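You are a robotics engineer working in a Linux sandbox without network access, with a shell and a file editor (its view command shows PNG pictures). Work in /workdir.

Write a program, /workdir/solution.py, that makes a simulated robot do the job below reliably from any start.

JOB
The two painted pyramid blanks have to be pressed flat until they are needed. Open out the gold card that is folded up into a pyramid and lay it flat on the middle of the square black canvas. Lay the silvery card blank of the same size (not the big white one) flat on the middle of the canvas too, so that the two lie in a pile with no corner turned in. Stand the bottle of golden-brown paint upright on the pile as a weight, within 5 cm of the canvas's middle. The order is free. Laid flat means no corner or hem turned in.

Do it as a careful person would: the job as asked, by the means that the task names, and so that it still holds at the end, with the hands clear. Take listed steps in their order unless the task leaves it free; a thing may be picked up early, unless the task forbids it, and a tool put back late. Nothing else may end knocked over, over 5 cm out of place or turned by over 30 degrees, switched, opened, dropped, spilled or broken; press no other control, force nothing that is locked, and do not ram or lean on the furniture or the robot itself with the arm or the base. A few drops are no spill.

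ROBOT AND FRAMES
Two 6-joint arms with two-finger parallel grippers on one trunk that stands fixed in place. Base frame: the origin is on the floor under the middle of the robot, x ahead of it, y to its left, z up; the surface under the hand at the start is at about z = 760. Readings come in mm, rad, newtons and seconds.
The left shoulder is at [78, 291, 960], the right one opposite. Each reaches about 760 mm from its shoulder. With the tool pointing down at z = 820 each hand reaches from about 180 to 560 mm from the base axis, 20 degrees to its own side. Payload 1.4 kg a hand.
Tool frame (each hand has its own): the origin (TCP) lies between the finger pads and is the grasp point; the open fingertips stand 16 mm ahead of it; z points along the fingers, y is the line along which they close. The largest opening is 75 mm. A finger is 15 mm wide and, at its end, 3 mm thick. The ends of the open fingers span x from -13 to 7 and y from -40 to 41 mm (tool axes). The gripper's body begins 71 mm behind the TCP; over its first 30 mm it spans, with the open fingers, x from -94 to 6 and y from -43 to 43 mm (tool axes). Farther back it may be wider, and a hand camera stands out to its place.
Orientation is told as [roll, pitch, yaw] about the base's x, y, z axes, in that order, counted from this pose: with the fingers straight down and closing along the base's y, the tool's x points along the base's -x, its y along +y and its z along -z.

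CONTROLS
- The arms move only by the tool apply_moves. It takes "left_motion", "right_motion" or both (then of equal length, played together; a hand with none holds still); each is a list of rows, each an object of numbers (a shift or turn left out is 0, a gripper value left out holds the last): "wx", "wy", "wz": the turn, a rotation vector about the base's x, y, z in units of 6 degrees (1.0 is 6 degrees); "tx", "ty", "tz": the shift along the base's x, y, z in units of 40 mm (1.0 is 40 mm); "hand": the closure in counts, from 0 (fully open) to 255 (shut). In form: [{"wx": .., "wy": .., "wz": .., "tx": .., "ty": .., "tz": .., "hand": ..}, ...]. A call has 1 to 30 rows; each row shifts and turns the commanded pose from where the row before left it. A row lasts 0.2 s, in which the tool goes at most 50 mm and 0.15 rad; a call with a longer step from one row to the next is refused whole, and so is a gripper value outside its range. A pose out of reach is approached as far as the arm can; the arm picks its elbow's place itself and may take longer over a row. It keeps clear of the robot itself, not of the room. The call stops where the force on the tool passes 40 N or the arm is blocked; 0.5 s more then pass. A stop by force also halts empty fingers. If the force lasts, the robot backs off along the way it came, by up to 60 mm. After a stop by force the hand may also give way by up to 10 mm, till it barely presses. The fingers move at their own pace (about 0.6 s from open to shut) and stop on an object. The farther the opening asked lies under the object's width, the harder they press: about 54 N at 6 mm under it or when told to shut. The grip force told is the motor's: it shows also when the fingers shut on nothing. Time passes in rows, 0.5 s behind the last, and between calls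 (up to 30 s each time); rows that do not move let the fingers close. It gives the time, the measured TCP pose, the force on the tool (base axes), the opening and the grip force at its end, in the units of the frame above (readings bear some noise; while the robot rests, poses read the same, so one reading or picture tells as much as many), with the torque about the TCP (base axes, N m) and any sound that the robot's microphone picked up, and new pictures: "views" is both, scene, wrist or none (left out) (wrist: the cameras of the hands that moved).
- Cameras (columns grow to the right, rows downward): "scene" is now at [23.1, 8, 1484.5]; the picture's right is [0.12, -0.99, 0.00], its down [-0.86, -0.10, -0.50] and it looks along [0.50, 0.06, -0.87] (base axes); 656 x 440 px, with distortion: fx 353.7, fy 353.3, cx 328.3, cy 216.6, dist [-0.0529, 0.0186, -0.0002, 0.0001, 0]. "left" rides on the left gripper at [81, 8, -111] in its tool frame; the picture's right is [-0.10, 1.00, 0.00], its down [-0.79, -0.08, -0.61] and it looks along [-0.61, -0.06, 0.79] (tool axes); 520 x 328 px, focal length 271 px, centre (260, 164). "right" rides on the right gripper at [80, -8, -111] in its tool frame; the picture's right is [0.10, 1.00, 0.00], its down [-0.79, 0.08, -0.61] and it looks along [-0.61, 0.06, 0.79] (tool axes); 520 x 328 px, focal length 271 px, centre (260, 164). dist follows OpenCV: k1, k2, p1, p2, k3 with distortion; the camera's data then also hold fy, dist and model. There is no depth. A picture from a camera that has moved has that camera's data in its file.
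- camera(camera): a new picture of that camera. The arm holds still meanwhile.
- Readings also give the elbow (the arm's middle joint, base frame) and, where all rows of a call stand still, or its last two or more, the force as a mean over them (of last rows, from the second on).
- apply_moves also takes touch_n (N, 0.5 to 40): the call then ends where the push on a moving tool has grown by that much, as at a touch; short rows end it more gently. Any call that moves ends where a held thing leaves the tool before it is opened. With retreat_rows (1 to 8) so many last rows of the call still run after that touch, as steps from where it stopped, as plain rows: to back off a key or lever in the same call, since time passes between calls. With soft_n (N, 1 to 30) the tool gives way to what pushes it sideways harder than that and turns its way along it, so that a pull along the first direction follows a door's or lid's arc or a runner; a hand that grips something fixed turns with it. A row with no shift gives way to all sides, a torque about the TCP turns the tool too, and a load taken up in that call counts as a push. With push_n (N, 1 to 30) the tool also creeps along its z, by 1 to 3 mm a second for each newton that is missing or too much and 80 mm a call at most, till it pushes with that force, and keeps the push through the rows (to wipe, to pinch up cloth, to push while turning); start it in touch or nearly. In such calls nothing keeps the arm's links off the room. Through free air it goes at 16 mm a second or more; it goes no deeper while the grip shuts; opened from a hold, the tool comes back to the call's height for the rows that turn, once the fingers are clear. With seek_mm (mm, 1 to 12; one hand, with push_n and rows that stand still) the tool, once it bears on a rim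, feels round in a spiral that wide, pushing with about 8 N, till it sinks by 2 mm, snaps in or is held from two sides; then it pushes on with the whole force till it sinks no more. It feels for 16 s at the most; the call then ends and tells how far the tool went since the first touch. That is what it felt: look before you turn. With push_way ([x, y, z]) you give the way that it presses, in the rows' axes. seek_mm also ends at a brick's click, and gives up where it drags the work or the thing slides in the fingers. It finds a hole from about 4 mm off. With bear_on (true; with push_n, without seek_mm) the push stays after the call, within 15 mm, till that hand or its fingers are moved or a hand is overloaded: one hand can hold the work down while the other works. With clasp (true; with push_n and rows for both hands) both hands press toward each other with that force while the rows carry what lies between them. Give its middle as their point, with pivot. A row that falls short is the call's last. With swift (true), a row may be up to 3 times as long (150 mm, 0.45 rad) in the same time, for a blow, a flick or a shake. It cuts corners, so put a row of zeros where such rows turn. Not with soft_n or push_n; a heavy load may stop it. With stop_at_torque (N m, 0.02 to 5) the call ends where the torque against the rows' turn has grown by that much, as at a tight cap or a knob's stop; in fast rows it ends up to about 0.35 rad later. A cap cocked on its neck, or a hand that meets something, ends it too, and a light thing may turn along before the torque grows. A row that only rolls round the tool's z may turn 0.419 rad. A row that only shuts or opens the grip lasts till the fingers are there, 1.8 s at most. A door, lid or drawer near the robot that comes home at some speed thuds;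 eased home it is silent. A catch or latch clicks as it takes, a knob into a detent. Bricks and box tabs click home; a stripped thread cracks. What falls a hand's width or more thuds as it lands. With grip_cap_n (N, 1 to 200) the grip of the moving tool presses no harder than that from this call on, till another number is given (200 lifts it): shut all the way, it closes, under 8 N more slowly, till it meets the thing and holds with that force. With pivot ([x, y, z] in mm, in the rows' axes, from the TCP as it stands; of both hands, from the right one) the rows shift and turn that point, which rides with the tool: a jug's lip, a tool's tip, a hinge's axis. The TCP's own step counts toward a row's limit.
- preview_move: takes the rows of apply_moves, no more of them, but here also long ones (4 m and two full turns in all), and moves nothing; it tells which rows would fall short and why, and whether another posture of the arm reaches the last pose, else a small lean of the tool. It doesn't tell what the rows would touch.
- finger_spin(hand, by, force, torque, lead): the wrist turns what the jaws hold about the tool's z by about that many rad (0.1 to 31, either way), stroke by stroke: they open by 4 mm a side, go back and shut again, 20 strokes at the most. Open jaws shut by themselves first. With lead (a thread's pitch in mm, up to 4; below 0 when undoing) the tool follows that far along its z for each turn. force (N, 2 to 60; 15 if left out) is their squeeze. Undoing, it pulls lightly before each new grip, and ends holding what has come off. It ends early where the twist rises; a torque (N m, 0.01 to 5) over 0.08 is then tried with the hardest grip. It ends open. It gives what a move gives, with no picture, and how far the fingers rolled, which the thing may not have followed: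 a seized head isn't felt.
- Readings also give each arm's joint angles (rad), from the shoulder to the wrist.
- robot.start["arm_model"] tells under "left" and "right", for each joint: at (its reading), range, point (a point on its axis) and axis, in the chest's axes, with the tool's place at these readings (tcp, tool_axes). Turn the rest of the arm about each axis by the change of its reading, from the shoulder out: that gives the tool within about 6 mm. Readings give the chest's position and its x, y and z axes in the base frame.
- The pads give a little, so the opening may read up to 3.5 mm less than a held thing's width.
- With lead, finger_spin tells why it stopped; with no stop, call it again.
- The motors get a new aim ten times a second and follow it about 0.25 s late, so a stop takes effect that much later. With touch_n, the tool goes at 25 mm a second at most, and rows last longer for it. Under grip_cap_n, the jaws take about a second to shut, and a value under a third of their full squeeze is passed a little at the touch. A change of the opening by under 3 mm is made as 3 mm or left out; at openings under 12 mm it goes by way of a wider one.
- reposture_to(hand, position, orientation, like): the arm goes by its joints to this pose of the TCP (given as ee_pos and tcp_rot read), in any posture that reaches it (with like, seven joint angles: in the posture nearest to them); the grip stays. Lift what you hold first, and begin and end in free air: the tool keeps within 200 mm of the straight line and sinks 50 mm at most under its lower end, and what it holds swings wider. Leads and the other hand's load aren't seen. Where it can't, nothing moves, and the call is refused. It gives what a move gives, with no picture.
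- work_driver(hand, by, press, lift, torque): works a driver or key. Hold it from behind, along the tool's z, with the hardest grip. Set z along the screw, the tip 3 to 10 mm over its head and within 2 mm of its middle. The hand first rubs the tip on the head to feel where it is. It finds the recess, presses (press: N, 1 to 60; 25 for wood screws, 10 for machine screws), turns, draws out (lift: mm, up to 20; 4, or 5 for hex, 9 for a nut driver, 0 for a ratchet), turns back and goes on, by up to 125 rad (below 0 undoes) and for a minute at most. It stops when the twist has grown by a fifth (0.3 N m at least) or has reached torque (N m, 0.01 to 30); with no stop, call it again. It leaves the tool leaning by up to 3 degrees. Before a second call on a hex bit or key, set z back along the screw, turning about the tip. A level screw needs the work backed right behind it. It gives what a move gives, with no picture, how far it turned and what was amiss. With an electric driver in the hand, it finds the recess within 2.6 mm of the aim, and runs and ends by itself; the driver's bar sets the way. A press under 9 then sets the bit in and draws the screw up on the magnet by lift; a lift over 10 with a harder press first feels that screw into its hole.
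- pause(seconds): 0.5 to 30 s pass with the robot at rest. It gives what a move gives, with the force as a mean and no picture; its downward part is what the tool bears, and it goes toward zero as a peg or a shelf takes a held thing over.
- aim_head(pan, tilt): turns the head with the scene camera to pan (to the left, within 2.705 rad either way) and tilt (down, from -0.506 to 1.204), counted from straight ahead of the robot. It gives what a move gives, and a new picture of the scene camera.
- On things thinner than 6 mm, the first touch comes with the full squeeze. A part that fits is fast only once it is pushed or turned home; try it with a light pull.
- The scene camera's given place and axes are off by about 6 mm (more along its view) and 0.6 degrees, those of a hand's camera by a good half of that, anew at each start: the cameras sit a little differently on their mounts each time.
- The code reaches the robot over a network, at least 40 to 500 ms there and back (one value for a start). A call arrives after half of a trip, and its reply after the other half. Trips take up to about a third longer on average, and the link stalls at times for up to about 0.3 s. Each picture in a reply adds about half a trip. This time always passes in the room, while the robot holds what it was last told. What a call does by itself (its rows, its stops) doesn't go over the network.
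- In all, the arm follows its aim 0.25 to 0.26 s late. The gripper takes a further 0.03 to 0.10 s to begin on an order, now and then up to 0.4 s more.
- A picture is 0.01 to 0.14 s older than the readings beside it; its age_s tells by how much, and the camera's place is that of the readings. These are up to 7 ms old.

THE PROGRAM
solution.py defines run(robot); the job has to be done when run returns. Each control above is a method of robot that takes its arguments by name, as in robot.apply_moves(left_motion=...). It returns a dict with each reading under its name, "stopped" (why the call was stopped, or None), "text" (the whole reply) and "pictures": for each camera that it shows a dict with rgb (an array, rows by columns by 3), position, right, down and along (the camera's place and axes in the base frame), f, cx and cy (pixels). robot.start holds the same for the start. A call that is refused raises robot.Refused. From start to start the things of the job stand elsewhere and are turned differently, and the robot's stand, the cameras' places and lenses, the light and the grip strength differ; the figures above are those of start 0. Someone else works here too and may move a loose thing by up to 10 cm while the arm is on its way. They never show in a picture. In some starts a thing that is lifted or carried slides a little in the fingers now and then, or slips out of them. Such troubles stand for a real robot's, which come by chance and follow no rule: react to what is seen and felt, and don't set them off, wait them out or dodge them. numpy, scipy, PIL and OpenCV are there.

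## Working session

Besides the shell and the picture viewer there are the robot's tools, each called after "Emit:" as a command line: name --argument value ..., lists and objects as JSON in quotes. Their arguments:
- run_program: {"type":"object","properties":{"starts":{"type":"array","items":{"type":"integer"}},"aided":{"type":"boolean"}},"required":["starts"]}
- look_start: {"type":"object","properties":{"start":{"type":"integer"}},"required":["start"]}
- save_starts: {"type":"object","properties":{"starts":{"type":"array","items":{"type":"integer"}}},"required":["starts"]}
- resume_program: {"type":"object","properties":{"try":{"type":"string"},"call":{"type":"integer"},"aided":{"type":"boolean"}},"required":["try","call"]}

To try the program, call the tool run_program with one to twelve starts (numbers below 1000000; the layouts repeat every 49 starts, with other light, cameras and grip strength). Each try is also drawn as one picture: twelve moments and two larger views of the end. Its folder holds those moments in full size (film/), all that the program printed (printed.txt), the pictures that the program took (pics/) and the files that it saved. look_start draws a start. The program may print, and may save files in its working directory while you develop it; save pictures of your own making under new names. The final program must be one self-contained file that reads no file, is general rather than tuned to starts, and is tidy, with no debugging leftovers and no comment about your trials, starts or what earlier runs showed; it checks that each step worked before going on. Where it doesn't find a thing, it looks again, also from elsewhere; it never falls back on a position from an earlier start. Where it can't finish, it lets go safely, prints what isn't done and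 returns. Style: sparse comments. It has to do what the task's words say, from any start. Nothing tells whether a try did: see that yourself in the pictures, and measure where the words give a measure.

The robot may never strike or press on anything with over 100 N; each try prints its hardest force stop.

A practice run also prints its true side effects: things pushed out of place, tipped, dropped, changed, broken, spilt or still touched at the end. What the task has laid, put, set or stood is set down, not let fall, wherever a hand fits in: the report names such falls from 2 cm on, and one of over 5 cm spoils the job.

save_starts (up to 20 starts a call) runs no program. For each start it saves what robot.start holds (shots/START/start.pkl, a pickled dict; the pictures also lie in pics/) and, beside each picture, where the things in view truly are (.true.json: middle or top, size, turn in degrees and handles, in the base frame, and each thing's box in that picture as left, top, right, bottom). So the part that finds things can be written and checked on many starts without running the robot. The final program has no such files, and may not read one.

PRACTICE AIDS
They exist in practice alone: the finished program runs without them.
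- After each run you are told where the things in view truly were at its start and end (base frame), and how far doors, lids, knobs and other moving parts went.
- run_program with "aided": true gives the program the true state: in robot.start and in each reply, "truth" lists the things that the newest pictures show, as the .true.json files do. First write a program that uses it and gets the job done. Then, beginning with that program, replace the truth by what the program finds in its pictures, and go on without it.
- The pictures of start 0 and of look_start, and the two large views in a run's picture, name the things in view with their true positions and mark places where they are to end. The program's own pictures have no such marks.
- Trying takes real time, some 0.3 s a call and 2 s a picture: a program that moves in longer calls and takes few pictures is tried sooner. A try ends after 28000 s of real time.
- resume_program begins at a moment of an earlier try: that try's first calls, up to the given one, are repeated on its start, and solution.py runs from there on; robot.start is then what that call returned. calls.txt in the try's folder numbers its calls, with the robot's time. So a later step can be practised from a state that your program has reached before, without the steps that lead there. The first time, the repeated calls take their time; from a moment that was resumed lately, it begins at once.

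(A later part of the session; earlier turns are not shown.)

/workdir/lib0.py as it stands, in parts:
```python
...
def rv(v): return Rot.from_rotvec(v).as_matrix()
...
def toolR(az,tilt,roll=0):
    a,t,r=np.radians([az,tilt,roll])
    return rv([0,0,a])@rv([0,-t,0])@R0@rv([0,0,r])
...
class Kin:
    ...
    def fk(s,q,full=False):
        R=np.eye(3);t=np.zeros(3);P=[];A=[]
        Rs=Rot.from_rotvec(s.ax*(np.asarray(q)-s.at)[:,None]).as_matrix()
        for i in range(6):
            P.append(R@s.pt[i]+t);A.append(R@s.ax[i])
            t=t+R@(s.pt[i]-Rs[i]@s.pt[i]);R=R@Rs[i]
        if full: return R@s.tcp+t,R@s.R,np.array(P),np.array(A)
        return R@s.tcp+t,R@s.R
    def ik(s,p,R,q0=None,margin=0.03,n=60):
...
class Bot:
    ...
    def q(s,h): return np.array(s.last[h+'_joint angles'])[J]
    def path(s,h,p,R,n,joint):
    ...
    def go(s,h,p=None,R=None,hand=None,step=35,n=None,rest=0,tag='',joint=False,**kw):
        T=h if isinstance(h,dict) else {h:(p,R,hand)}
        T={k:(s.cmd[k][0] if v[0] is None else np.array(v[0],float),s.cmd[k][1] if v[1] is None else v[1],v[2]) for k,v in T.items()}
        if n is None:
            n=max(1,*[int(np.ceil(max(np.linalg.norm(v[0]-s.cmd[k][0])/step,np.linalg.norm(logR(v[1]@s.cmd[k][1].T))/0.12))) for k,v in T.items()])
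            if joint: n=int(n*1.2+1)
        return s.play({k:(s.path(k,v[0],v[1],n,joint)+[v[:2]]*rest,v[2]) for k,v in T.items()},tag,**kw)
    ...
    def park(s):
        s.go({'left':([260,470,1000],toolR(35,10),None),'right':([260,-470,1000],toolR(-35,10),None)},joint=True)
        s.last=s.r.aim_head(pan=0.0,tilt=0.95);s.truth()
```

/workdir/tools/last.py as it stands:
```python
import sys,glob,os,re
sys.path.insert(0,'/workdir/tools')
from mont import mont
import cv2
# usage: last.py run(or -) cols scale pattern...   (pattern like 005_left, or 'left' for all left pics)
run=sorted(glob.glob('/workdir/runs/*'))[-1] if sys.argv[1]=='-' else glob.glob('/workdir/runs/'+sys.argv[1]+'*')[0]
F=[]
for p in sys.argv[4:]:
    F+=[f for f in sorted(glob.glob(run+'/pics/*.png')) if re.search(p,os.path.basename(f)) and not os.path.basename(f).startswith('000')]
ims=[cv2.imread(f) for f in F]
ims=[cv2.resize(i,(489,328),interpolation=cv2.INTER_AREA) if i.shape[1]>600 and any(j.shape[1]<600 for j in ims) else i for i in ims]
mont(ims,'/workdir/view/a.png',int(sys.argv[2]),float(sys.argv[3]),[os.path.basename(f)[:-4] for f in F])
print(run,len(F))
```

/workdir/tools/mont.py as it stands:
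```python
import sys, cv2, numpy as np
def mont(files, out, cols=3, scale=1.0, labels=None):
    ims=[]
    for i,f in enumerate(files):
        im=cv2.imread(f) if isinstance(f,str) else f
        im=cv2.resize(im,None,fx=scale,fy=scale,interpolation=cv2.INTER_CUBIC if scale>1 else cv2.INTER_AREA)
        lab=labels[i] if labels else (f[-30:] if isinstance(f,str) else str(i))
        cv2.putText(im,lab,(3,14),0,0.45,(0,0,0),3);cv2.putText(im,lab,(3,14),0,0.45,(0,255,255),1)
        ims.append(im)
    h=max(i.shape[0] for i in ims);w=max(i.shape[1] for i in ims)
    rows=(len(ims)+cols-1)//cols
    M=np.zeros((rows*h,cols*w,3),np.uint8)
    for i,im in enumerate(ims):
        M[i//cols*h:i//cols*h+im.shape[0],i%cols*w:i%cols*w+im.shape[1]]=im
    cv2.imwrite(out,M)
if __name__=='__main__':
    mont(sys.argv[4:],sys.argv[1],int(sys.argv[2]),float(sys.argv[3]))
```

```bash
cd /workdir && ls runs/008_start0/pics/*.png | xargs -n1 basename | tr '\n' ' '; head -14 runs/008_start0/printed.txt | cut -c1-170; python3 tools/last.py - 4 0.95 '0(2[0-3]|2[7-9])_(scene)' '0(2[0-3]|2[7-9])_(right)'
```

```text
020_left.png 020_right.png 020_scene.png 022_right.png 022_scene.png 023_right.png 023_scene.png 024_right.png 024_scene.png 025_right.png 025_scene.png 026_right.png 026_scene.png 027_right.png 027_scene.png 028_right.png 028_scene.png 029_right.png 029_scene.png 030_right.png 030_scene.png 031_right.png 031_scene.png resumed 32.5 32.5
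 l t=35.2 cmd [300. 420. 950.] err [1.8 0.3 2.2] rot [ 0.4 -0.1 -0.2] F [4.9, 1.5, 1.9] o 74.9 0.2 
 r t=37.7 cmd [500.  -0. 830.] err [-1.7 -0.3 -6.7] rot [-0.7  0.5 -0.1] F [4.0, 3.9, -2.4] o 1.4 54.4 
    T folded gol [[508, 56, 775], [503, 47, 784], [683, -69, 761], [703, 145, 761]] 853.0 0.73 [630.0, 43.0, 795.0]
    T top silver [[709, -73, 760], [769, 135, 761], [557, 194, 763], [508, -1, 809]] 809.0 1.0 [611.0, 68.0, 763.0]
 r t=40.2 cmd [440. -60. 830.] err [-0.8  0.6 -4.6] rot [-0.3  0.5 -0.6] F [3.1, 2.4, -2.0] o 1.4 53.9 
    T folded gol [[424, 10, 788], [427, -10, 793], [634, -61, 761], [587, 150, 762]] 855.0 0.75 [550.0, 30.0, 798.0]
    T top silver [[660, -56, 760], [651, 160, 761], [435, 149, 789], [448, -56, 813]] 813.0 1.0 [524.0, 47.0, 771.0]
!! IK right [ 400. -130.  840.] 114.3 [ 0.24  0.24  2.42  0.1   0.87 -2.03]
 r t=41.7 cmd [ 400. -130.  840.] err [24.2 43.7 -8.8] rot [ -2.9   1.6 -18.9] F [3.1, 2.4, -1.8] o 1.4 54.0 
   > right hand out of reach, approached as far as the arm can: row 4 (row 4: joint 6 at its end (1 is at the shoulder); short by 4.0 mm and 0.035 rad)
    T folded gol [[398, -23, 792], [402, -39, 800], [614, -46, 761], [525, 150, 769]] 860.0 0.75 [514.0, 25.0, 803.0]
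    T top silver [[638, -36, 760], [585, 173, 760], [376, 117, 797], [432, -80, 820]] 820.0 1.0 [484.0, 36.0, 777.0]
!! IK right [ 400. -130.  960.] 112.2 [ 0.17 -0.05  2.27  0.47  0.69 -2.03]
/workdir/runs/008_start0 12
```

View /workdir/view/a.png

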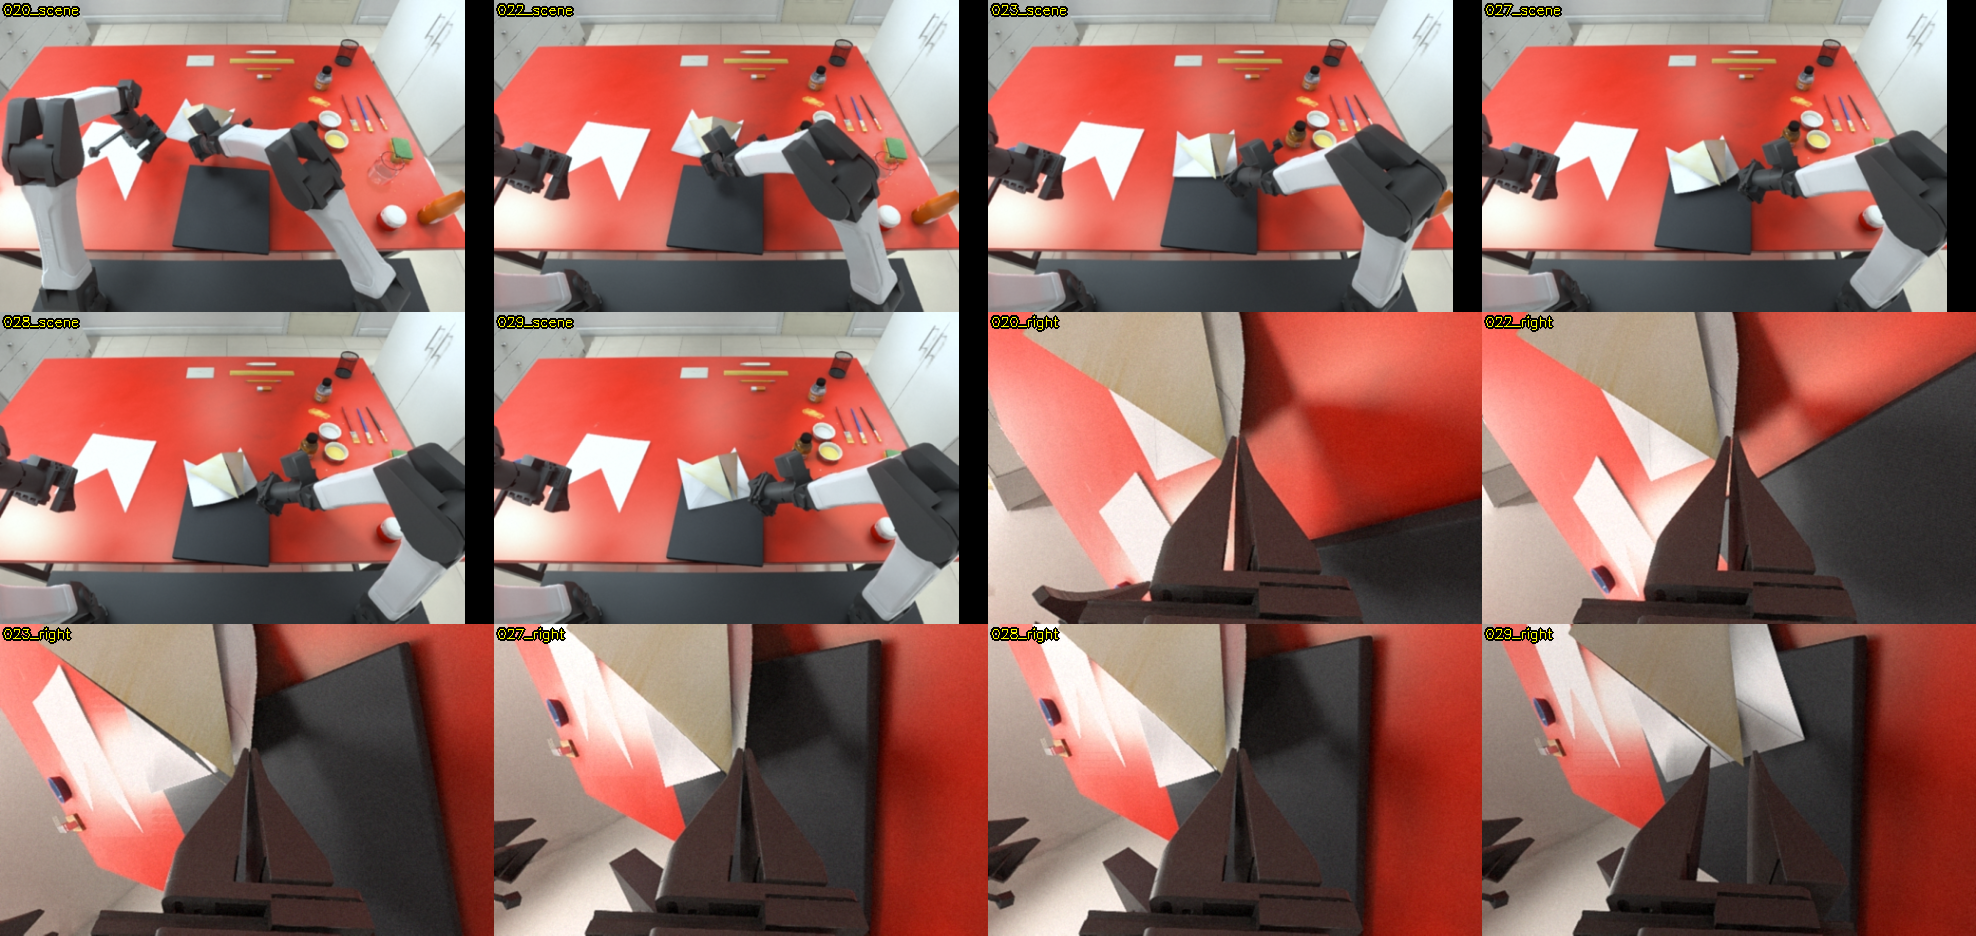

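```bash
cd /workdir && cat >> lib0.py <<'E'
def gold_apex(t):
    C=np.array(t['own_corners'],float)
    r=least_squares(lambda a:np.linalg.norm(C-a,axis=1)-152.7,np.r_[C.mean(0)[:2],t['top_z']+1]).x
    d=(C[2]+C[3])/2-(C[0]+C[1])/2;d[2]=0
    r[2]=t['top_z']
    return r,d/np.linalg.norm(d)
UP=np.array([0,0,1.])
def azof(d): return np.degrees(np.arctan2(d[1],d[0]))
E
cat > solution.py <<'E'
import sys,os
sys.path.insert(0,'/workdir')
from lib0 import *
def run(robot):
    b=Bot(robot)
    b.park()
    a,d=gold_apex(b.T['folded gold pyramid']);print(a,d)
    az=b.az('left',a)
    R=toolR(az,55,90);tip=R@[0,0,16];u=rv([0,0,np.radians(az)])[:,0]
    b.go('left',a-60*u+60*UP-tip,R,hand=255,joint=True)
    p=a+12*u-tip
    b.go('left',p+25*UP,R,views='wrist')
    b.go('left',p-50*UP-10*u,R,step=6,views='wrist')
    b.go('left',p-125*UP-25*u,R,step=6,views='wrist')
    robot.pause(seconds=3)
    b.go('left',p-20*UP-25*u,R,step=10,views='wrist')
    a,d=gold_apex(b.T['folded gold pyramid']);print(a,d)
    R=toolR(azof(d),58,90)
    b.go('left',a-60*d+40*UP,R,hand=130,step=15,views='wrist')
    b.go('left',a-45*d+5*UP,R,step=10,views='wrist')
    b.go('left',a-0*d-8*UP,R,step=5,views='wrist')
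    b.go('left',hand=255,rest=4,views='wrist')
    b.go('left',a-30*d+60*UP,R,step=10,views='both')
    c=np.array(b.T['middle of the canvas']['top']);yaw=b.T['middle of the canvas']['yaw']
    R=toolR(yaw-45,58,-90+180)
    b.go('left',c+90*UP+[60,0,0],toolR(-30,58,90),step=15,views='both')
E
```

```text
(no output)
```

Emit:
run_program --starts '[0]' --aided true

```text
start 0: the program ran to its end; ended at 40 s after 14 calls; force stops 0; side effects: none; picture: runs/009_start0/film.png
truly, at the start (base frame, mm): folded gold pyramid middle [726.0, 142.0, 792.0], its own corners [[603.0, 150.0, 767.0], [603.0, 141.0, 767.0], [789.0, 32.0, 762.0], [795.0, 248.0, 762.0]], 73% lying open; middle of the canvas top [343.0, 19.0, 775.0], turned -5.0 degrees; top silver blank middle [672.0, 139.0, 764.0], its own corners [[774.0, 1.0, 764.0], [828.0, 210.0, 761.0], [615.0, 263.0, 767.0], [558.0, 59.0, 766.0]], 100% lying open; gold paint bottle middle [597.0, -277.0, 807.0], turned 134.0 degrees; black canvas panel middle [343.0, 19.0, 768.0], turned -5.0 degrees; gold paint cap middle [597.0, -277.0, 849.0], turned 134.0 degrees; dial middle [290.0, -470.0, 808.0], turned to 0.0 degrees (shut 0.0, open 355.0); kitchen timer middle [290.0, -470.0, 777.0], turned 100.0 degrees
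truly, at the end (base frame, mm): folded gold pyramid middle [756.0, 147.0, 769.0], its own corners [[629.0, 253.0, 763.0], [624.0, 47.0, 762.0], [839.0, 37.0, 764.0], [844.0, 253.0, 765.0]], 100% lying open; middle of the canvas top [343.0, 19.0, 775.0], turned -5.0 degrees; top silver blank middle [694.0, 137.0, 761.0], its own corners [[800.0, 3.0, 761.0], [848.0, 213.0, 761.0], [633.0, 260.0, 762.0], [582.0, 54.0, 763.0]], 100% lying open; gold paint bottle middle [597.0, -277.0, 807.0], turned 134.0 degrees; black canvas panel middle [343.0, 19.0, 768.0], turned -5.0 degrees; dial middle [290.0, -470.0, 808.0], turned to 0.0 degrees (shut 0.0, open 355.0); small spray bottle middle [310.0, -620.0, 872.0], turned 110.0 degrees; kitchen timer middle [290.0, -470.0, 777.0], turned 100.0 degrees; brush rinsing jar middle [450.0, -500.0, 807.0], turned 90.0 degrees; gold paint cap middle [597.0, -277.0, 849.0], turned 134.0 degrees; sponge middle [550.0, -610.0, 775.0]; dish of gold paint middle [590.0, -380.0, 774.0], turned 90.0 degrees
truly, parts that move: dial turns from 0 (shut) to 355 (open) degrees: 0 at the start, 0 to 0 on the way, 0 at the end
l t=10.6 cmd [659. 159. 920.] err [-1.8  0.1  2. ] rot [-0.3  0.1  0.1] F [-3.9, 2.2, 2.0] o 0.0 40.2 
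 l t=11.8 cmd [730. 142. 885.] err [-1.5 -2.8  8. ] rot [-0.4 -0.9 -0.1] F [-12.7, 2.7, 1.1] o 0.0 40.1 
 l t=15.1 cmd [720. 144. 810.] err [ 2.2 -2.9 11.4] rot [-0.4 -1.  -0. ] F [5.3, -1.8, 0.3] o 0.0 39.9 
    T folded gol [[610, 235, 762], [600, 64, 762], [812, 30, 766], [825, 244, 765]] 811.0 1.0 [735.0, 142.0, 776.0]
    T top silver [[774, -2, 761], [830, 207, 761], [618, 262, 761], [558, 58, 762]] 765.0 1.0 [674.0, 137.0, 761.0]
 l t=18.4 cmd [705. 148. 735.] err [16.2 -4.7 37.2] rot [-1.4 -5.2 -0. ] F [-3.1, 0.2, 5.2] o 0.0 40.2 
    T folded gol [[623, 261, 764], [605, 45, 763], [819, 28, 766], [837, 242, 768]] 768.0 1.0 [742.0, 142.0, 762.0]
    T top silver [[780, -4, 761], [837, 204, 761], [625, 261, 764], [564, 57, 765]] 765.0 1.0 [680.0, 135.0, 761.0]
 l t=24.8 cmd [705. 148. 840.] err [ 0.4 -0.5 -8.4] rot [ 0.1 -0.2 -0.1] F [5.7, -2.5, -2.3] o 0.0 39.9 
    T folded gol [[605, 261, 763], [589, 55, 762], [803, 34, 764], [820, 248, 765]] 786.0 1.0 [726.0, 148.0, 769.0]
    T top silver [[764, 2, 761], [821, 210, 761], [609, 266, 762], [548, 62, 763]] 765.0 1.0 [664.0, 141.0, 761.0]
[705.9781155  149.33577307 786.        ] [ 0.99687411 -0.07900634  0.        ]
 l t=26.5 cmd [646. 154. 826.] err [ -0.7   3.1 -10.3] rot [ 0.4  1.4 -0.3] F [5.5, -1.4, -0.4] o 37.1 0.1 
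 l t=28.0 cmd [661. 153. 791.] err [-0.7  1.   0.8] rot [ 0.   0.5 -0.1] F [-5.4, 1.5, 3.5] o 37.1 0.1 
 l t=30.6 cmd [706. 149. 778.] err [ 2.4 -2.5 11.3] rot [-0.5 -1.4  0.1] F [-6.4, 1.6, 3.1] o 37.1 0.2 
    T folded gol [[628, 255, 764], [621, 48, 762], [836, 36, 764], [843, 251, 765]] 786.0 1.0 [754.0, 147.0, 769.0]
    T top silver [[797, 2, 761], [846, 213, 761], [632, 261, 763], [579, 55, 764]] 764.0 1.0 [692.0, 138.0, 761.0]
 l t=32.5 cmd [706. 149. 778.] err [ 2.3 -2.1  9.2] rot [-0.5 -1.   0.2] F [-6.1, 1.5, 2.3] o 0.0 41.4 
    T folded gol [[629, 254, 763], [624, 47, 762], [839, 37, 764], [844, 253, 765]] 785.0 1.0 [755.0, 147.0, 769.0]
    T top silver [[800, 3, 761], [848, 213, 761], [633, 260, 762], [582, 54, 763]] 765.0 1.0 [694.0, 137.0, 761.0]
 l t=34.8 cmd [676. 152. 846.] err [ 3.   1.8 -8. ] rot [ 0.   0.2 -0.1] F [5.6, -1.9, -2.1] o 0.0 41.9 
    T folded gol [[629, 253, 763], [624, 47, 762], [839, 37, 764], [844, 253, 765]] 786.0 1.0 [756.0, 147.0, 769.0]
 l t=39.9 cmd [403.  19. 865.] err [ 2.3 -0.4 -7. ] rot [0.4 0.4 0. ] F [3.8, -2.9, -3.8] o 0.0 41.7
```

```bash
cd /workdir && head -16 runs/009_start0/printed.txt | cut -c1-170; python3 tools/last.py - 4 0.95 left scene
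```

```text
 l t=3.5 cmd [ 260.  470. 1000.] err [ 0.3 -0.3  0.3] rot [-0.2  0.3 -0.1] F [3.7, 1.9, 1.3] o 74.9 0.1 
 r t=3.5 cmd [ 260. -470. 1000.] err [-0.2  0.   0.2] rot [ 0.1  0.5 -0. ] F [4.4, -0.1, 2.3] o 74.9 0.1 
    T big white  [[426, 594, 762], [361, 334, 761], [656, 286, 764], [698, 545, 765]] 765.0 1.0 [564.0, 436.0, 761.0]
[730.57774864 141.71274345 851.        ] [ 0.99957685 -0.02908822  0.        ]
 l t=10.6 cmd [659. 159. 920.] err [-1.8  0.1  2. ] rot [-0.3  0.1  0.1] F [-3.9, 2.2, 2.0] o 0.0 40.2 
 l t=11.8 cmd [730. 142. 885.] err [-1.5 -2.8  8. ] rot [-0.4 -0.9 -0.1] F [-12.7, 2.7, 1.1] o 0.0 40.1 
 l t=15.1 cmd [720. 144. 810.] err [ 2.2 -2.9 11.4] rot [-0.4 -1.  -0. ] F [5.3, -1.8, 0.3] o 0.0 39.9 
    T folded gol [[610, 235, 762], [600, 64, 762], [812, 30, 766], [825, 244, 765]] 811.0 1.0 [735.0, 142.0, 776.0]
    T top silver [[774, -2, 761], [830, 207, 761], [618, 262, 761], [558, 58, 762]] 765.0 1.0 [674.0, 137.0, 761.0]
 l t=18.4 cmd [705. 148. 735.] err [16.2 -4.7 37.2] rot [-1.4 -5.2 -0. ] F [-3.1, 0.2, 5.2] o 0.0 40.2 
    T folded gol [[623, 261, 764], [605, 45, 763], [819, 28, 766], [837, 242, 768]] 768.0 1.0 [742.0, 142.0, 762.0]
    T top silver [[780, -4, 761], [837, 204, 761], [625, 261, 764], [564, 57, 765]] 765.0 1.0 [680.0, 135.0, 761.0]
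 l t=24.8 cmd [705. 148. 840.] err [ 0.4 -0.5 -8.4] rot [ 0.1 -0.2 -0.1] F [5.7, -2.5, -2.3] o 0.0 39.9 
    T folded gol [[605, 261, 763], [589, 55, 762], [803, 34, 764], [820, 248, 765]] 786.0 1.0 [726.0, 148.0, 769.0]
    T top silver [[764, 2, 761], [821, 210, 761], [609, 266, 762], [548, 62, 763]] 765.0 1.0 [664.0, 141.0, 761.0]
[705.9781155  149.33577307 786.        ] [ 0.99687411 -0.07900634  0.        ]
/workdir/runs/009_start0 13
```

View /workdir/view/a.png

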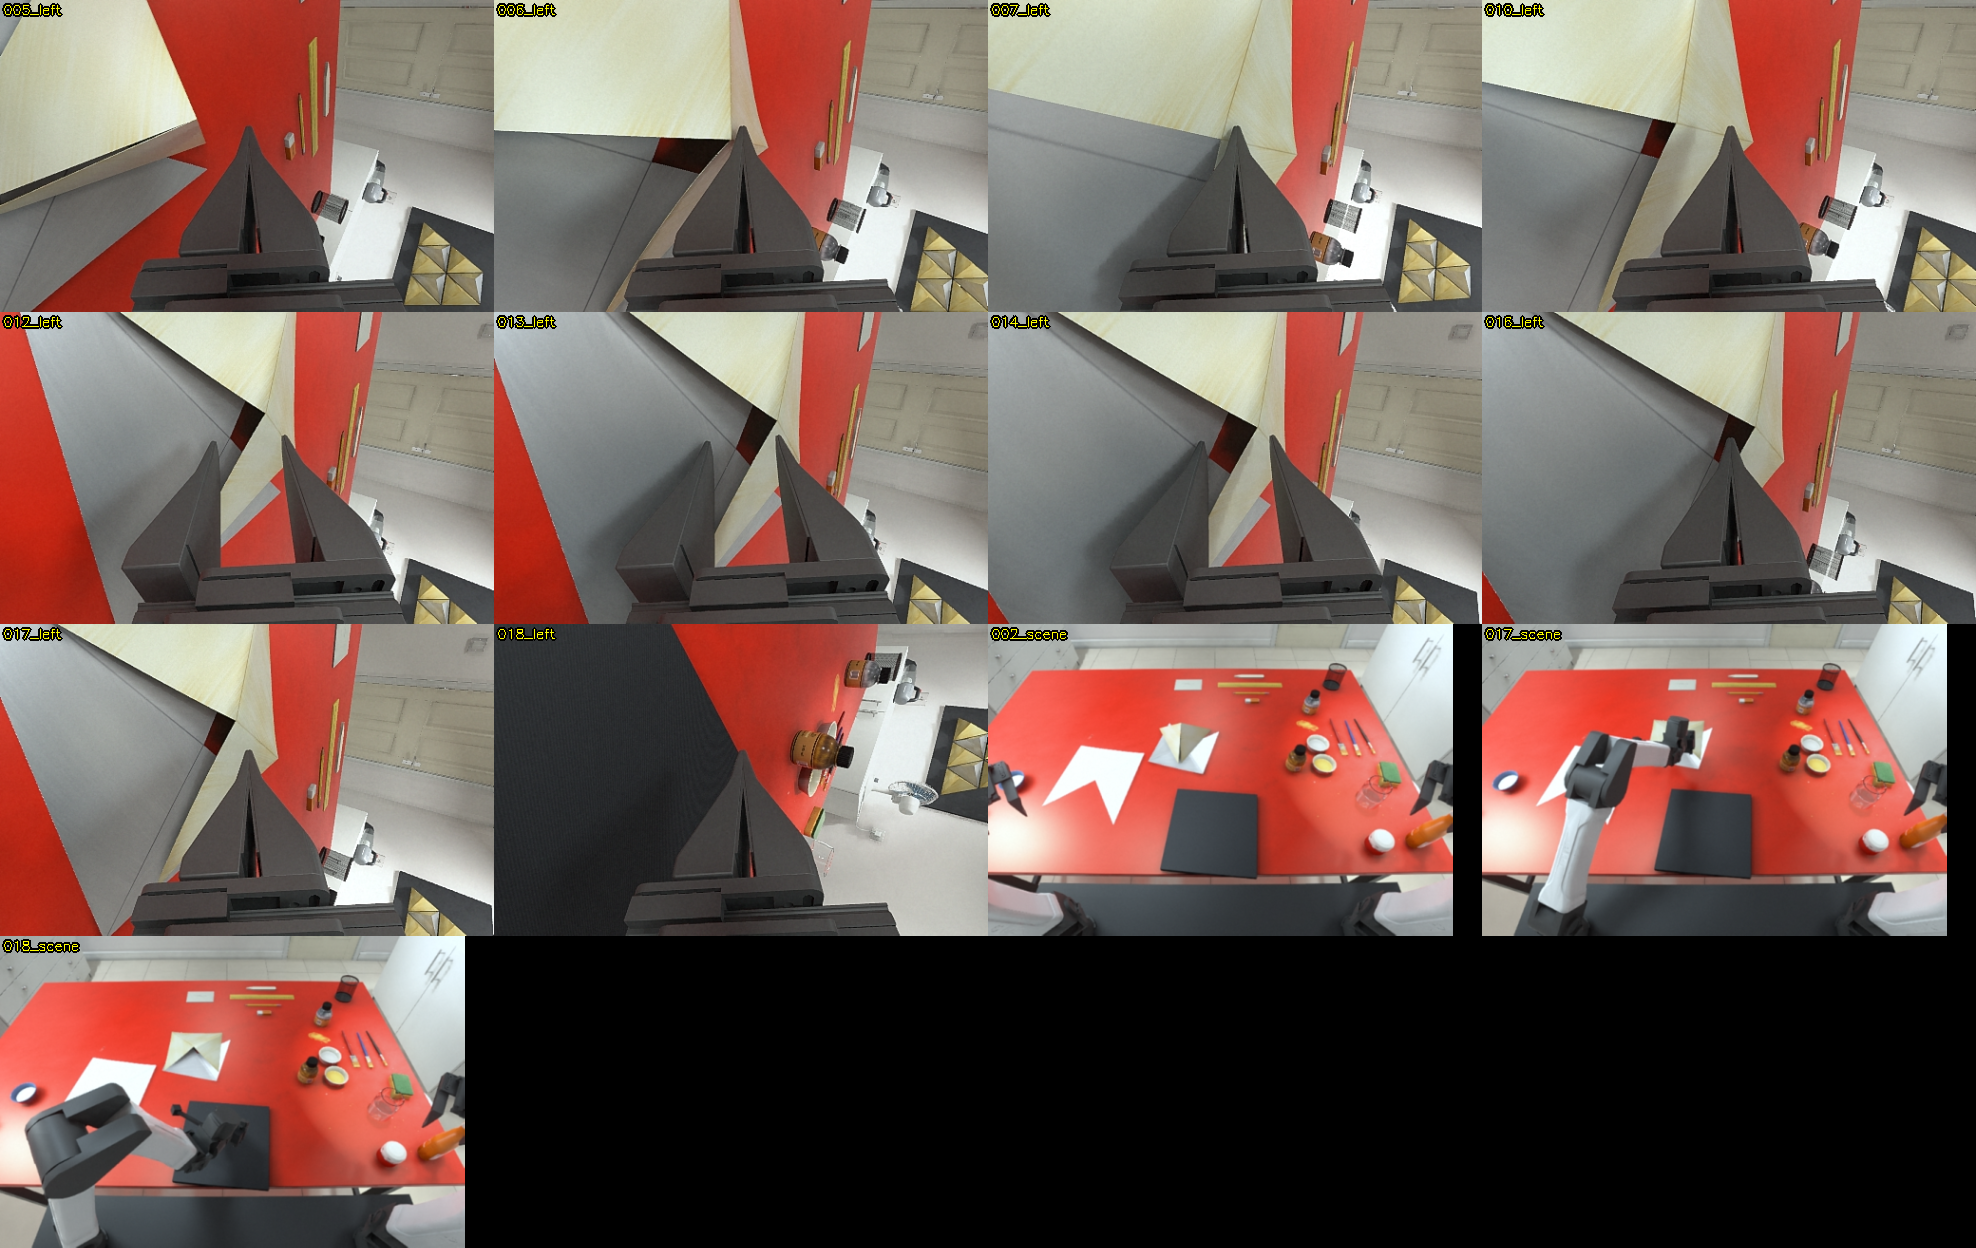

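```bash
cd /workdir && cat > solution.py <<'E'
import sys,os
sys.path.insert(0,'/workdir')
from lib0 import *
def run(robot):
    b=Bot(robot)
    b.park()
    a,d=gold_apex(b.T['folded gold pyramid']);print(a,d)
    az=b.az('left',a)
    R=toolR(az,55,90);tip=R@[0,0,16];u=rv([0,0,np.radians(az)])[:,0]
    b.go('left',a-60*u+60*UP-tip,R,hand=255,joint=True)
    p=a+12*u-tip
    b.go('left',p+20*UP,R)
    b.go('left',p-20*UP,R,step=6)
    b.go('left',p-68*UP-35*u,R,step=6,views='wrist')
    b.go('left',p+10*UP-35*u,R,step=10,views='wrist')
    a,d=gold_apex(b.T['folded gold pyramid']);print(a,d)
    R=toolR(azof(d),58,90)
    b.go('left',a-55*d+40*UP,R,hand=150,step=15)
    b.go('left',a-45*d+0*UP,R,step=10,views='wrist')
    b.go('left',a+3*d-6*UP,R,step=5,views='wrist')
    b.go('left',hand=255,rest=4,views='wrist')
    b.go('left',a-10*d+45*UP,R,step=10,views='both')
    p=b.cmd['left'][0];Z=rv([0,0,0.5]);o=np.array([60,300,0])
    b.go('left',o+Z@(p-o),Z@R,joint=True,step=20,views='both')
E
```

```text
(no output)
```

Emit:
run_program --starts '[0]' --aided true

```text
start 0: the program ran to its end; ended at 33 s after 13 calls; force stops 0; side effects: none; picture: runs/010_start0/film.png
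truly, at the start (base frame, mm): folded gold pyramid middle [726.0, 142.0, 792.0], its own corners [[603.0, 150.0, 767.0], [603.0, 141.0, 767.0], [789.0, 32.0, 762.0], [795.0, 248.0, 762.0]], 73% lying open; middle of the canvas top [343.0, 19.0, 775.0], turned -5.0 degrees; top silver blank middle [672.0, 139.0, 764.0], its own corners [[774.0, 1.0, 764.0], [828.0, 210.0, 761.0], [615.0, 263.0, 767.0], [558.0, 59.0, 766.0]], 100% lying open; gold paint bottle middle [597.0, -277.0, 807.0], turned 134.0 degrees; black canvas panel middle [343.0, 19.0, 768.0], turned -5.0 degrees; gold paint cap middle [597.0, -277.0, 849.0], turned 134.0 degrees; dial middle [290.0, -470.0, 808.0], turned to 0.0 degrees (shut 0.0, open 355.0); kitchen timer middle [290.0, -470.0, 777.0], turned 100.0 degrees
truly, at the end (base frame, mm): folded gold pyramid middle [741.0, 151.0, 774.0], its own corners [[603.0, 235.0, 764.0], [619.0, 47.0, 761.0], [835.0, 51.0, 764.0], [816.0, 266.0, 764.0]], 100% lying open; middle of the canvas top [343.0, 19.0, 775.0], turned -5.0 degrees; top silver blank middle [678.0, 139.0, 761.0], its own corners [[782.0, 3.0, 761.0], [833.0, 213.0, 760.0], [619.0, 263.0, 762.0], [565.0, 57.0, 763.0]], 100% lying open; gold paint bottle middle [597.0, -277.0, 807.0], turned 134.0 degrees; big white pyramid blank middle [564.0, 436.0, 761.0], its own corners [[426.0, 594.0, 762.0], [361.0, 334.0, 761.0], [656.0, 286.0, 764.0], [698.0, 545.0, 765.0]], 100% lying open; dial middle [290.0, -470.0, 808.0], turned to 0.0 degrees (shut 0.0, open 355.0); small spray bottle middle [310.0, -620.0, 872.0], turned 110.0 degrees; kitchen timer middle [290.0, -470.0, 777.0], turned 100.0 degrees; brush rinsing jar middle [450.0, -500.0, 807.0], turned 90.0 degrees;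 dish of white glue middle [515.0, 725.0, 774.0], turned 90.0 degrees; sponge middle [550.0, -610.0, 775.0]; dish of gold paint middle [590.0, -380.0, 774.0], turned 90.0 degrees; gold paint cap middle [597.0, -277.0, 849.0], turned 134.0 degrees
truly, parts that move: dial turns from 0 (shut) to 355 (open) degrees: 0 at the start, 0 to 0 on the way, 0 at the end
0.2  0.3 -0.1] F [3.7, 1.9, 1.3] o 74.9 0.1 
 r t=3.5 cmd [ 260. -470. 1000.] err [-0.2  0.   0.2] rot [ 0.1  0.5 -0. ] F [4.4, -0.1, 2.3] o 74.9 0.1 
    T big white  [[426, 594, 762], [361, 334, 761], [656, 286, 764], [698, 545, 765]] 765.0 1.0 [564.0, 436.0, 761.0]
[730.57774864 141.71274345 851.        ] [ 0.99957685 -0.02908822  0.        ]
 l t=10.6 cmd [659. 159. 920.] err [-1.1  0.1  2.6] rot [-0.1  0.1  0.1] F [0.8, 0.1, 0.4] o 0.0 40.2 
 l t=11.8 cmd [730. 142. 880.] err [-1.3 -2.3  8.6] rot [-0.3 -0.9 -0. ] F [-12.6, 2.7, 1.2] o 0.0 40.1 
 l t=13.8 cmd [730. 142. 840.] err [ 1.  -2.6 11.8] rot [-0.3 -0.9 -0. ] F [-0.5, 0.5, 2.1] o 0.0 40.2 
 l t=16.4 cmd [695. 150. 792.] err [-1.7 -0.1 -7.2] rot [ 0.2  0.7 -0.1] F [9.5, -3.8, -4.8] o 0.0 40.0 
    T folded gol [[585, 261, 763], [586, 44, 761], [801, 46, 768], [799, 260, 770]] 770.0 1.0 [714.0, 153.0, 764.0]
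    T top silver [[774, 2, 761], [828, 211, 761], [615, 264, 761], [558, 59, 763]] 764.0 1.0 [672.0, 140.0, 761.0]
 l t=18.7 cmd [695. 150. 870.] err [ -3.3   0.5 -13.4] rot [ 0.2  0.9 -0.1] F [0.3, 0.3, -2.4] o 0.0 40.1 
    T folded gol [[584, 248, 763], [585, 55, 762], [800, 46, 764], [799, 261, 765]] 799.0 1.0 [715.0, 152.0, 773.0]
    T top silver [[774, 2, 761], [828, 211, 761], [615, 264, 761], [558, 59, 763]] 765.0 1.0 [672.0, 140.0, 761.0]
[696.88408317 152.42705819 799.        ] [0.99995674 0.00930192 0.        ]
 l t=20.5 cmd [642. 152. 839.] err [-1.5  2.6 -7.5] rot [ 0.3  0.8 -0.3] F [-0.5, 0.4, -0.9] o 31.1 0.0 
 l t=22.1 cmd [652. 152. 799.] err [-1.7  0.1  3.9] rot [-0.   0.2 -0.1] F [-3.8, 1.7, 1.8] o 31.1 0.2 
 l t=24.8 cmd [700. 152. 793.] err [-0.6 -3.1  8.3] rot [-0.4 -0.8  0.1] F [-10.5, 3.3, 4.0] o 31.1 0.0 
    T folded gol [[602, 236, 763], [617, 48, 761], [833, 51, 764], [816, 266, 764]] 800.0 1.0 [740.0, 152.0, 773.0]
    T top silver [[782, 3, 761], [833, 213, 760], [619, 263, 762], [565, 57, 763]] 765.0 1.0 [678.0, 139.0, 761.0]
 l t=26.7 cmd [700. 152. 793.] err [-0.4 -3.2  9. ] rot [-0.3 -0.6  0. ] F [-6.1, 1.4, 1.8] o 0.0 41.5 
    T folded gol [[603, 235, 764], [619, 47, 761], [835, 52, 764], [816, 266, 764]] 800.0 1.0 [741.0, 151.0, 773.0]
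 l t=28.6 cmd [687. 152. 844.] err [-0.8 -0.4 -8.7] rot [ 0.2  0.6 -0.1] F [7.4, -3.6, -2.4] o 0.0 41.6 
    T folded gol [[603, 235, 764], [619, 47, 761], [835, 51, 764], [816, 266, 764]] 801.0 1.0 [741.0, 151.0, 774.0]
 l t=33.3 cmd [681. 471. 844.] err [-1.3 -4.2 -8.5] rot [ 0.1  0.7 -0.5] F [6.7, 0.4, -1.2] o 0.0 41.5
```

```bash
cd /workdir && python3 tools/last.py - 4 0.95 left '01._scene'
```

```text
/workdir/runs/010_start0 9
```

View /workdir/view/a.png

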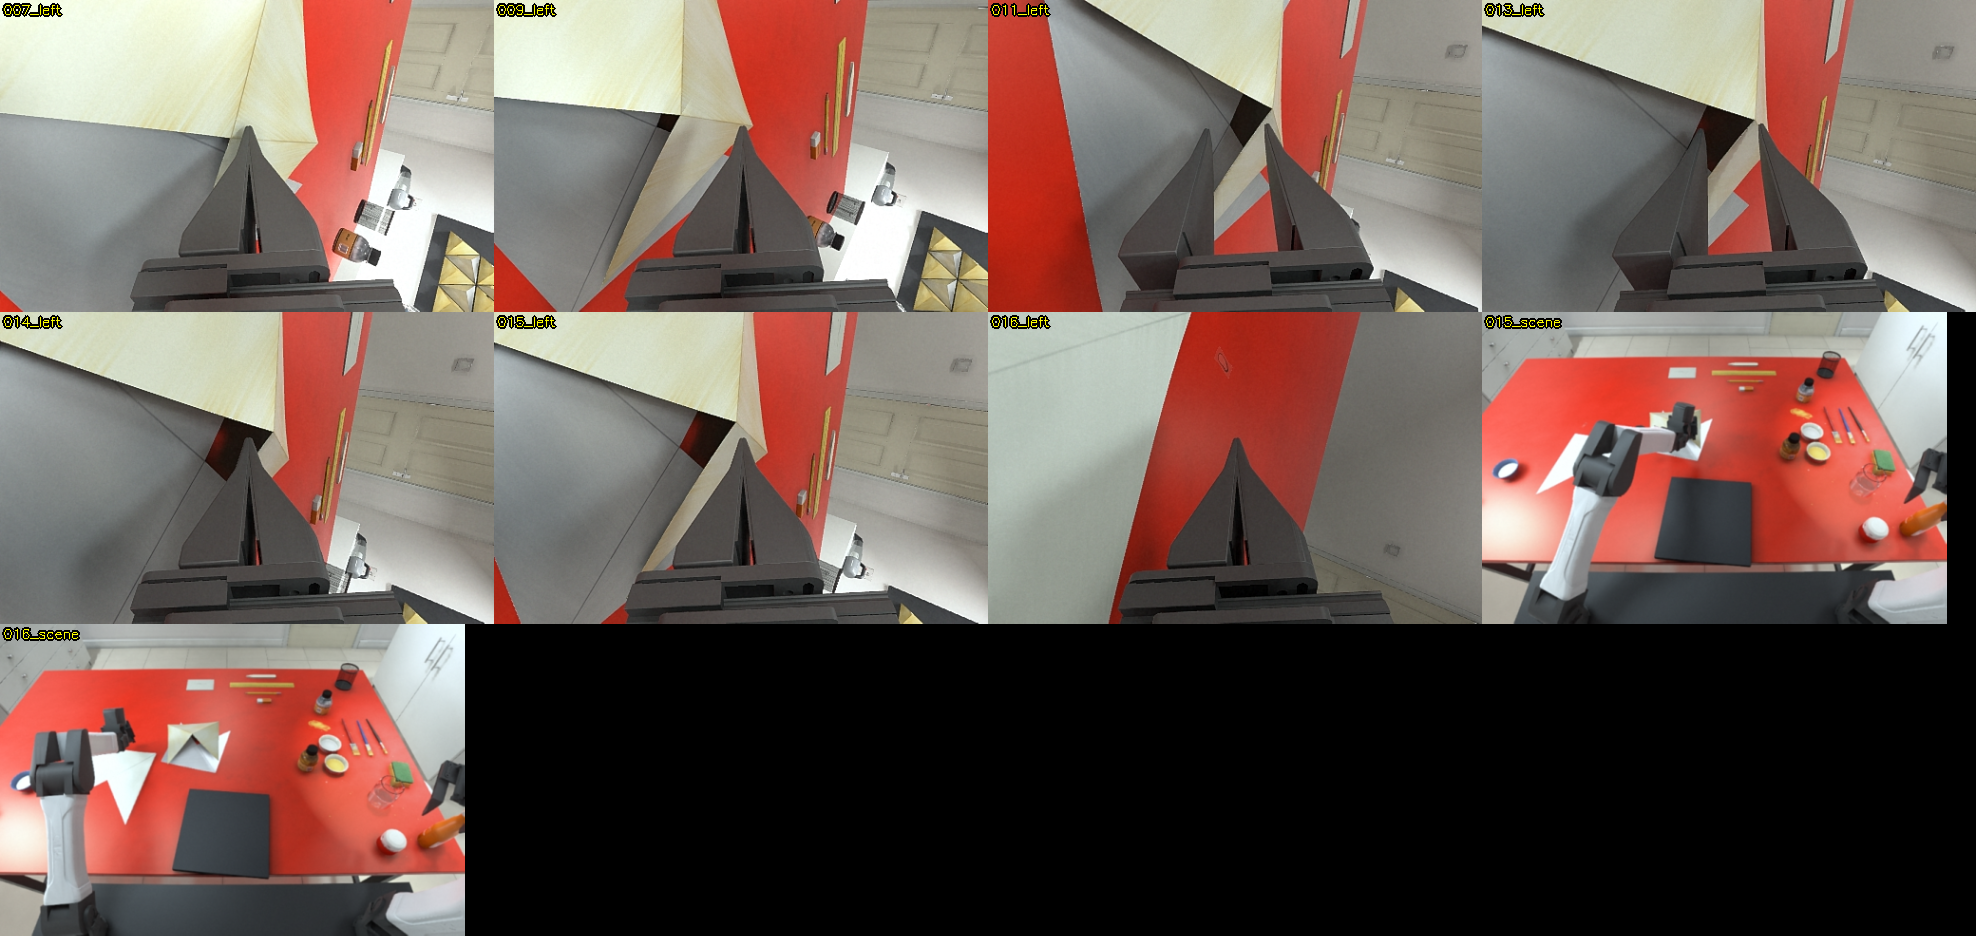

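```bash
cd /workdir && cat > solution.py <<'E'
import sys,os,json
sys.path.insert(0,'/workdir')
from lib0 import *
def run(robot):
    b=Bot(robot)
    b.park()
    rng=np.random.default_rng(1);log=[]
    for h,sg in (('left',1),('right',-1)):
      K=b.kin[h]
      for base,R in (([660,150*sg,960],toolR(-14*sg,55,-90*sg)),([360,30*sg,900],toolR(-45*sg,10,0))):
        b.go(h,base,R,joint=True)
        qb,_=K.ik(*b.cmd[h],b.q(h));qc=qb
        for i in range(9):
            qn=qb+rng.uniform(-1,1,6)*np.array([.07,.05,.07,.07,.07,.07])
            p,Rr=K.fk(qn)
            b.go(h,p,Rr,joint=True,step=8 if i%2 else 20)
            print('Q',h,(1000*(qn-qc)).round(),(1000*(b.q(h)-qn)).round())
            qc=qn
      b.go(h,[260,470*sg,1000],toolR(35*sg,10),joint=True)
E
```

```text
(no output)
```

Emit:
run_program --starts '[3]'

```text
start 3: the program ran to its end; ended at 96 s after 44 calls; force stops 0; side effects: none; picture: runs/011_start3/film.png
truly, at the start (base frame, mm): folded gold pyramid middle [726.0, 92.0, 792.0], its own corners [[603.0, 100.0, 767.0], [603.0, 91.0, 767.0], [789.0, -18.0, 762.0], [795.0, 198.0, 762.0]], 73% lying open; middle of the canvas top [353.0, 15.0, 775.0], turned 13.0 degrees; top silver blank middle [672.0, 89.0, 764.0], its own corners [[774.0, -49.0, 764.0], [828.0, 160.0, 761.0], [615.0, 214.0, 767.0], [558.0, 9.0, 766.0]], 100% lying open; gold paint bottle middle [692.0, -254.0, 807.0], turned -77.0 degrees; black canvas panel middle [353.0, 15.0, 768.0], turned 13.0 degrees; dial middle [290.0, -520.0, 808.0], turned to 0.0 degrees (shut 0.0, open 355.0); kitchen timer middle [290.0, -520.0, 777.0], turned 100.0 degrees; gold paint cap middle [692.0, -254.0, 849.0], turned -77.0 degrees
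truly, at the end (base frame, mm): folded gold pyramid middle [726.0, 92.0, 792.0], its own corners [[603.0, 100.0, 767.0], [603.0, 91.0, 767.0], [789.0, -18.0, 762.0], [795.0, 198.0, 762.0]], 73% lying open; middle of the canvas top [353.0, 15.0, 775.0], turned 13.0 degrees; top silver blank middle [672.0, 89.0, 764.0], its own corners [[774.0, -49.0, 764.0], [828.0, 160.0, 761.0], [615.0, 214.0, 767.0], [558.0, 9.0, 766.0]], 100% lying open; gold paint bottle middle [692.0, -254.0, 807.0], turned -77.0 degrees; dial middle [290.0, -520.0, 808.0], turned to 0.0 degrees (shut 0.0, open 355.0); kitchen timer middle [290.0, -520.0, 777.0], turned 100.0 degrees; small spray bottle middle [310.0, -670.0, 872.0], turned 110.0 degrees; brush rinsing jar middle [450.0, -550.0, 807.0], turned 90.0 degrees; big white pyramid blank middle [564.0, 386.0, 761.0], its own corners [[425.0, 544.0, 762.0], [361.0, 284.0, 761.0], [656.0, 236.0, 764.0], [698.0, 495.0, 765.0]], 100% lying open; dish of white glue middle [515.0, 675.0, 774.0], turned 90.0 degrees; dish of gold paint middle [590.0, -430.0, 774.0], turned 90.0 degrees; sponge middle [550.0, -660.0, 775.0]; tape rail middle [405.0, 820.0, 785.0], turned 90.0 degrees
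truly, parts that move: dial turns from 0 (shut) to 355 (open) degrees: 0 at the start, 0 to 0 on the way, 0 at the end
d [ 663. -126.  986.] err [-0.8  2.8 -7.2] rot [-0.2  0.9 -0.1] F [5.5, 0.3, -1.1] o 75.0 0.0 
Q right [ -39.  -27. -100.  -38.  -54. -110.] [ 7. 11. -3. 10.  7.  4.]
 r t=67.3 cmd [ 659. -150.  946.] err [ 0.4  5.1 11.6] rot [ 0.2 -1.3  0.4] F [2.6, 1.0, 3.2] o 75.0 0.0 
Q right [-26.  28.  31.  39.  44.   2.] [  8. -15.  -7.  -1.   1.   0.]
 r t=69.7 cmd [ 645. -104.  972.] err [ 2.2 -2.2 -9.2] rot [-0.7  0.6 -0.3] F [2.2, 0.2, -1.7] o 75.0 0.0 
Q right [ 64. -38.   0.  11. -56.  82.] [-0. 18. -5. -0.  8. -6.]
 r t=71.3 cmd [ 668. -174.  976.] err [ -1.6   1.4 -12.6] rot [-0.1  1.2  0.6] F [-1.7, 0.9, -2.1] o 75.0 0.0 
Q right [-109.   -1.   -9.   -1.   37.   34.] [ 0. 17.  6. -1. -8. -7.]
 r t=76.6 cmd [360. -30. 900.] err [-1.  -0.1 -4.2] rot [-0.1  0.5 -0.3] F [-3.4, -3.8, -1.3] o 75.0 0.0 
 r t=77.6 cmd [355. -18. 892.] err [ 0.8 -2.6  3.4] rot [-0.1 -0.3  0.2] F [-2.5, -3.1, 0.0] o 75.0 0.0 
Q right [ 18.  19.   3. -27. -15.  62.] [ -2. -10.   5.   4.   3.  -6.]
 r t=79.8 cmd [366. -52. 873.] err [-0.2  3.8  4. ] rot [ 0.8 -0.7 -0. ] F [1.0, 1.8, 1.4] o 75.0 0.0 
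Q right [-59.  29.  33.   7.  34. -78.] [  6. -13.   0.  -7.  -2.   6.]
 r t=81.2 cmd [387. -32. 918.] err [ -1.4  -1.8 -10.2] rot [-0.6  1.2 -0.1] F [-0.2, 0.1, -1.9] o 75.0 0.0 
Q right [  25.  -48. -104.   19.   46.  -13.] [-3. 19. 10. -6. -7.  0.]
 r t=83.6 cmd [342. -14. 913.] err [ 3.1 -0.1 -3.3] rot [-0.3 -0.3 -0.1] F [1.4, 0.9, 0.3] o 75.0 0.1 
Q right [  51.   -6.   27.   58. -134.    3.] [-1. 13. -6. -5.  7. -2.]
 r t=84.8 cmd [334. -26. 897.] err [ 0.8 -0.2 -3.4] rot [-0.4  0.6  0.1] F [5.6, 3.7, 1.1] o 75.0 0.0 
Q right [ 35. -18.  90. -42. 110.  46.] [ -3.  17. -10.   6.  -3.  -5.]
 r t=87.1 cmd [378. -21. 907.] err [-1.2 -1.1  0.8] rot [-0.2 -0.1 -0. ] F [-7.5, -5.6, -2.0] o 75.0 0.0 
Q right [ -89.   50. -115.  -22.  -61.  -21.] [ 2. -7.  7.  1.  4.  2.]
 r t=88.3 cmd [380. -49. 909.] err [-0.6  2.9 -3.6] rot [-0.1  0.5  0.4] F [5.4, 3.9, 1.1] o 75.0 0.0 
Q right [-33. -54.  75.  -8.  59.  18.] [ 4. 16. -8.  2. -6. -1.]
 r t=90.5 cmd [353. -20. 888.] err [0.4 2.9 5.2] rot [ 0.8 -0.7 -0.3] F [1.3, 0.1, 1.6] o 75.0 0.1 
Q right [103.  51.   6. -14.  -1. -50.] [  2. -11.  -2.  -4.  -2.   8.]
 r t=91.7 cmd [364. -57. 882.] err [ 0.7 -0.3  2.2] rot [ 0.1 -0.7  0.3] F [-0.8, -0.1, -0.1] o 75.0 0.1 
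Q right [-110.   23.   -9.   68.  -35.   50.] [  3. -10.   7.  -5.   7.  -3.]
 r t=95.7 cmd [ 260. -470. 1000.] err [ 1.6 -2.8 -2. ] rot [-0.2  0.1  0.1] F [2.4, -2.4, -0.4] o 75.0 0.1
```

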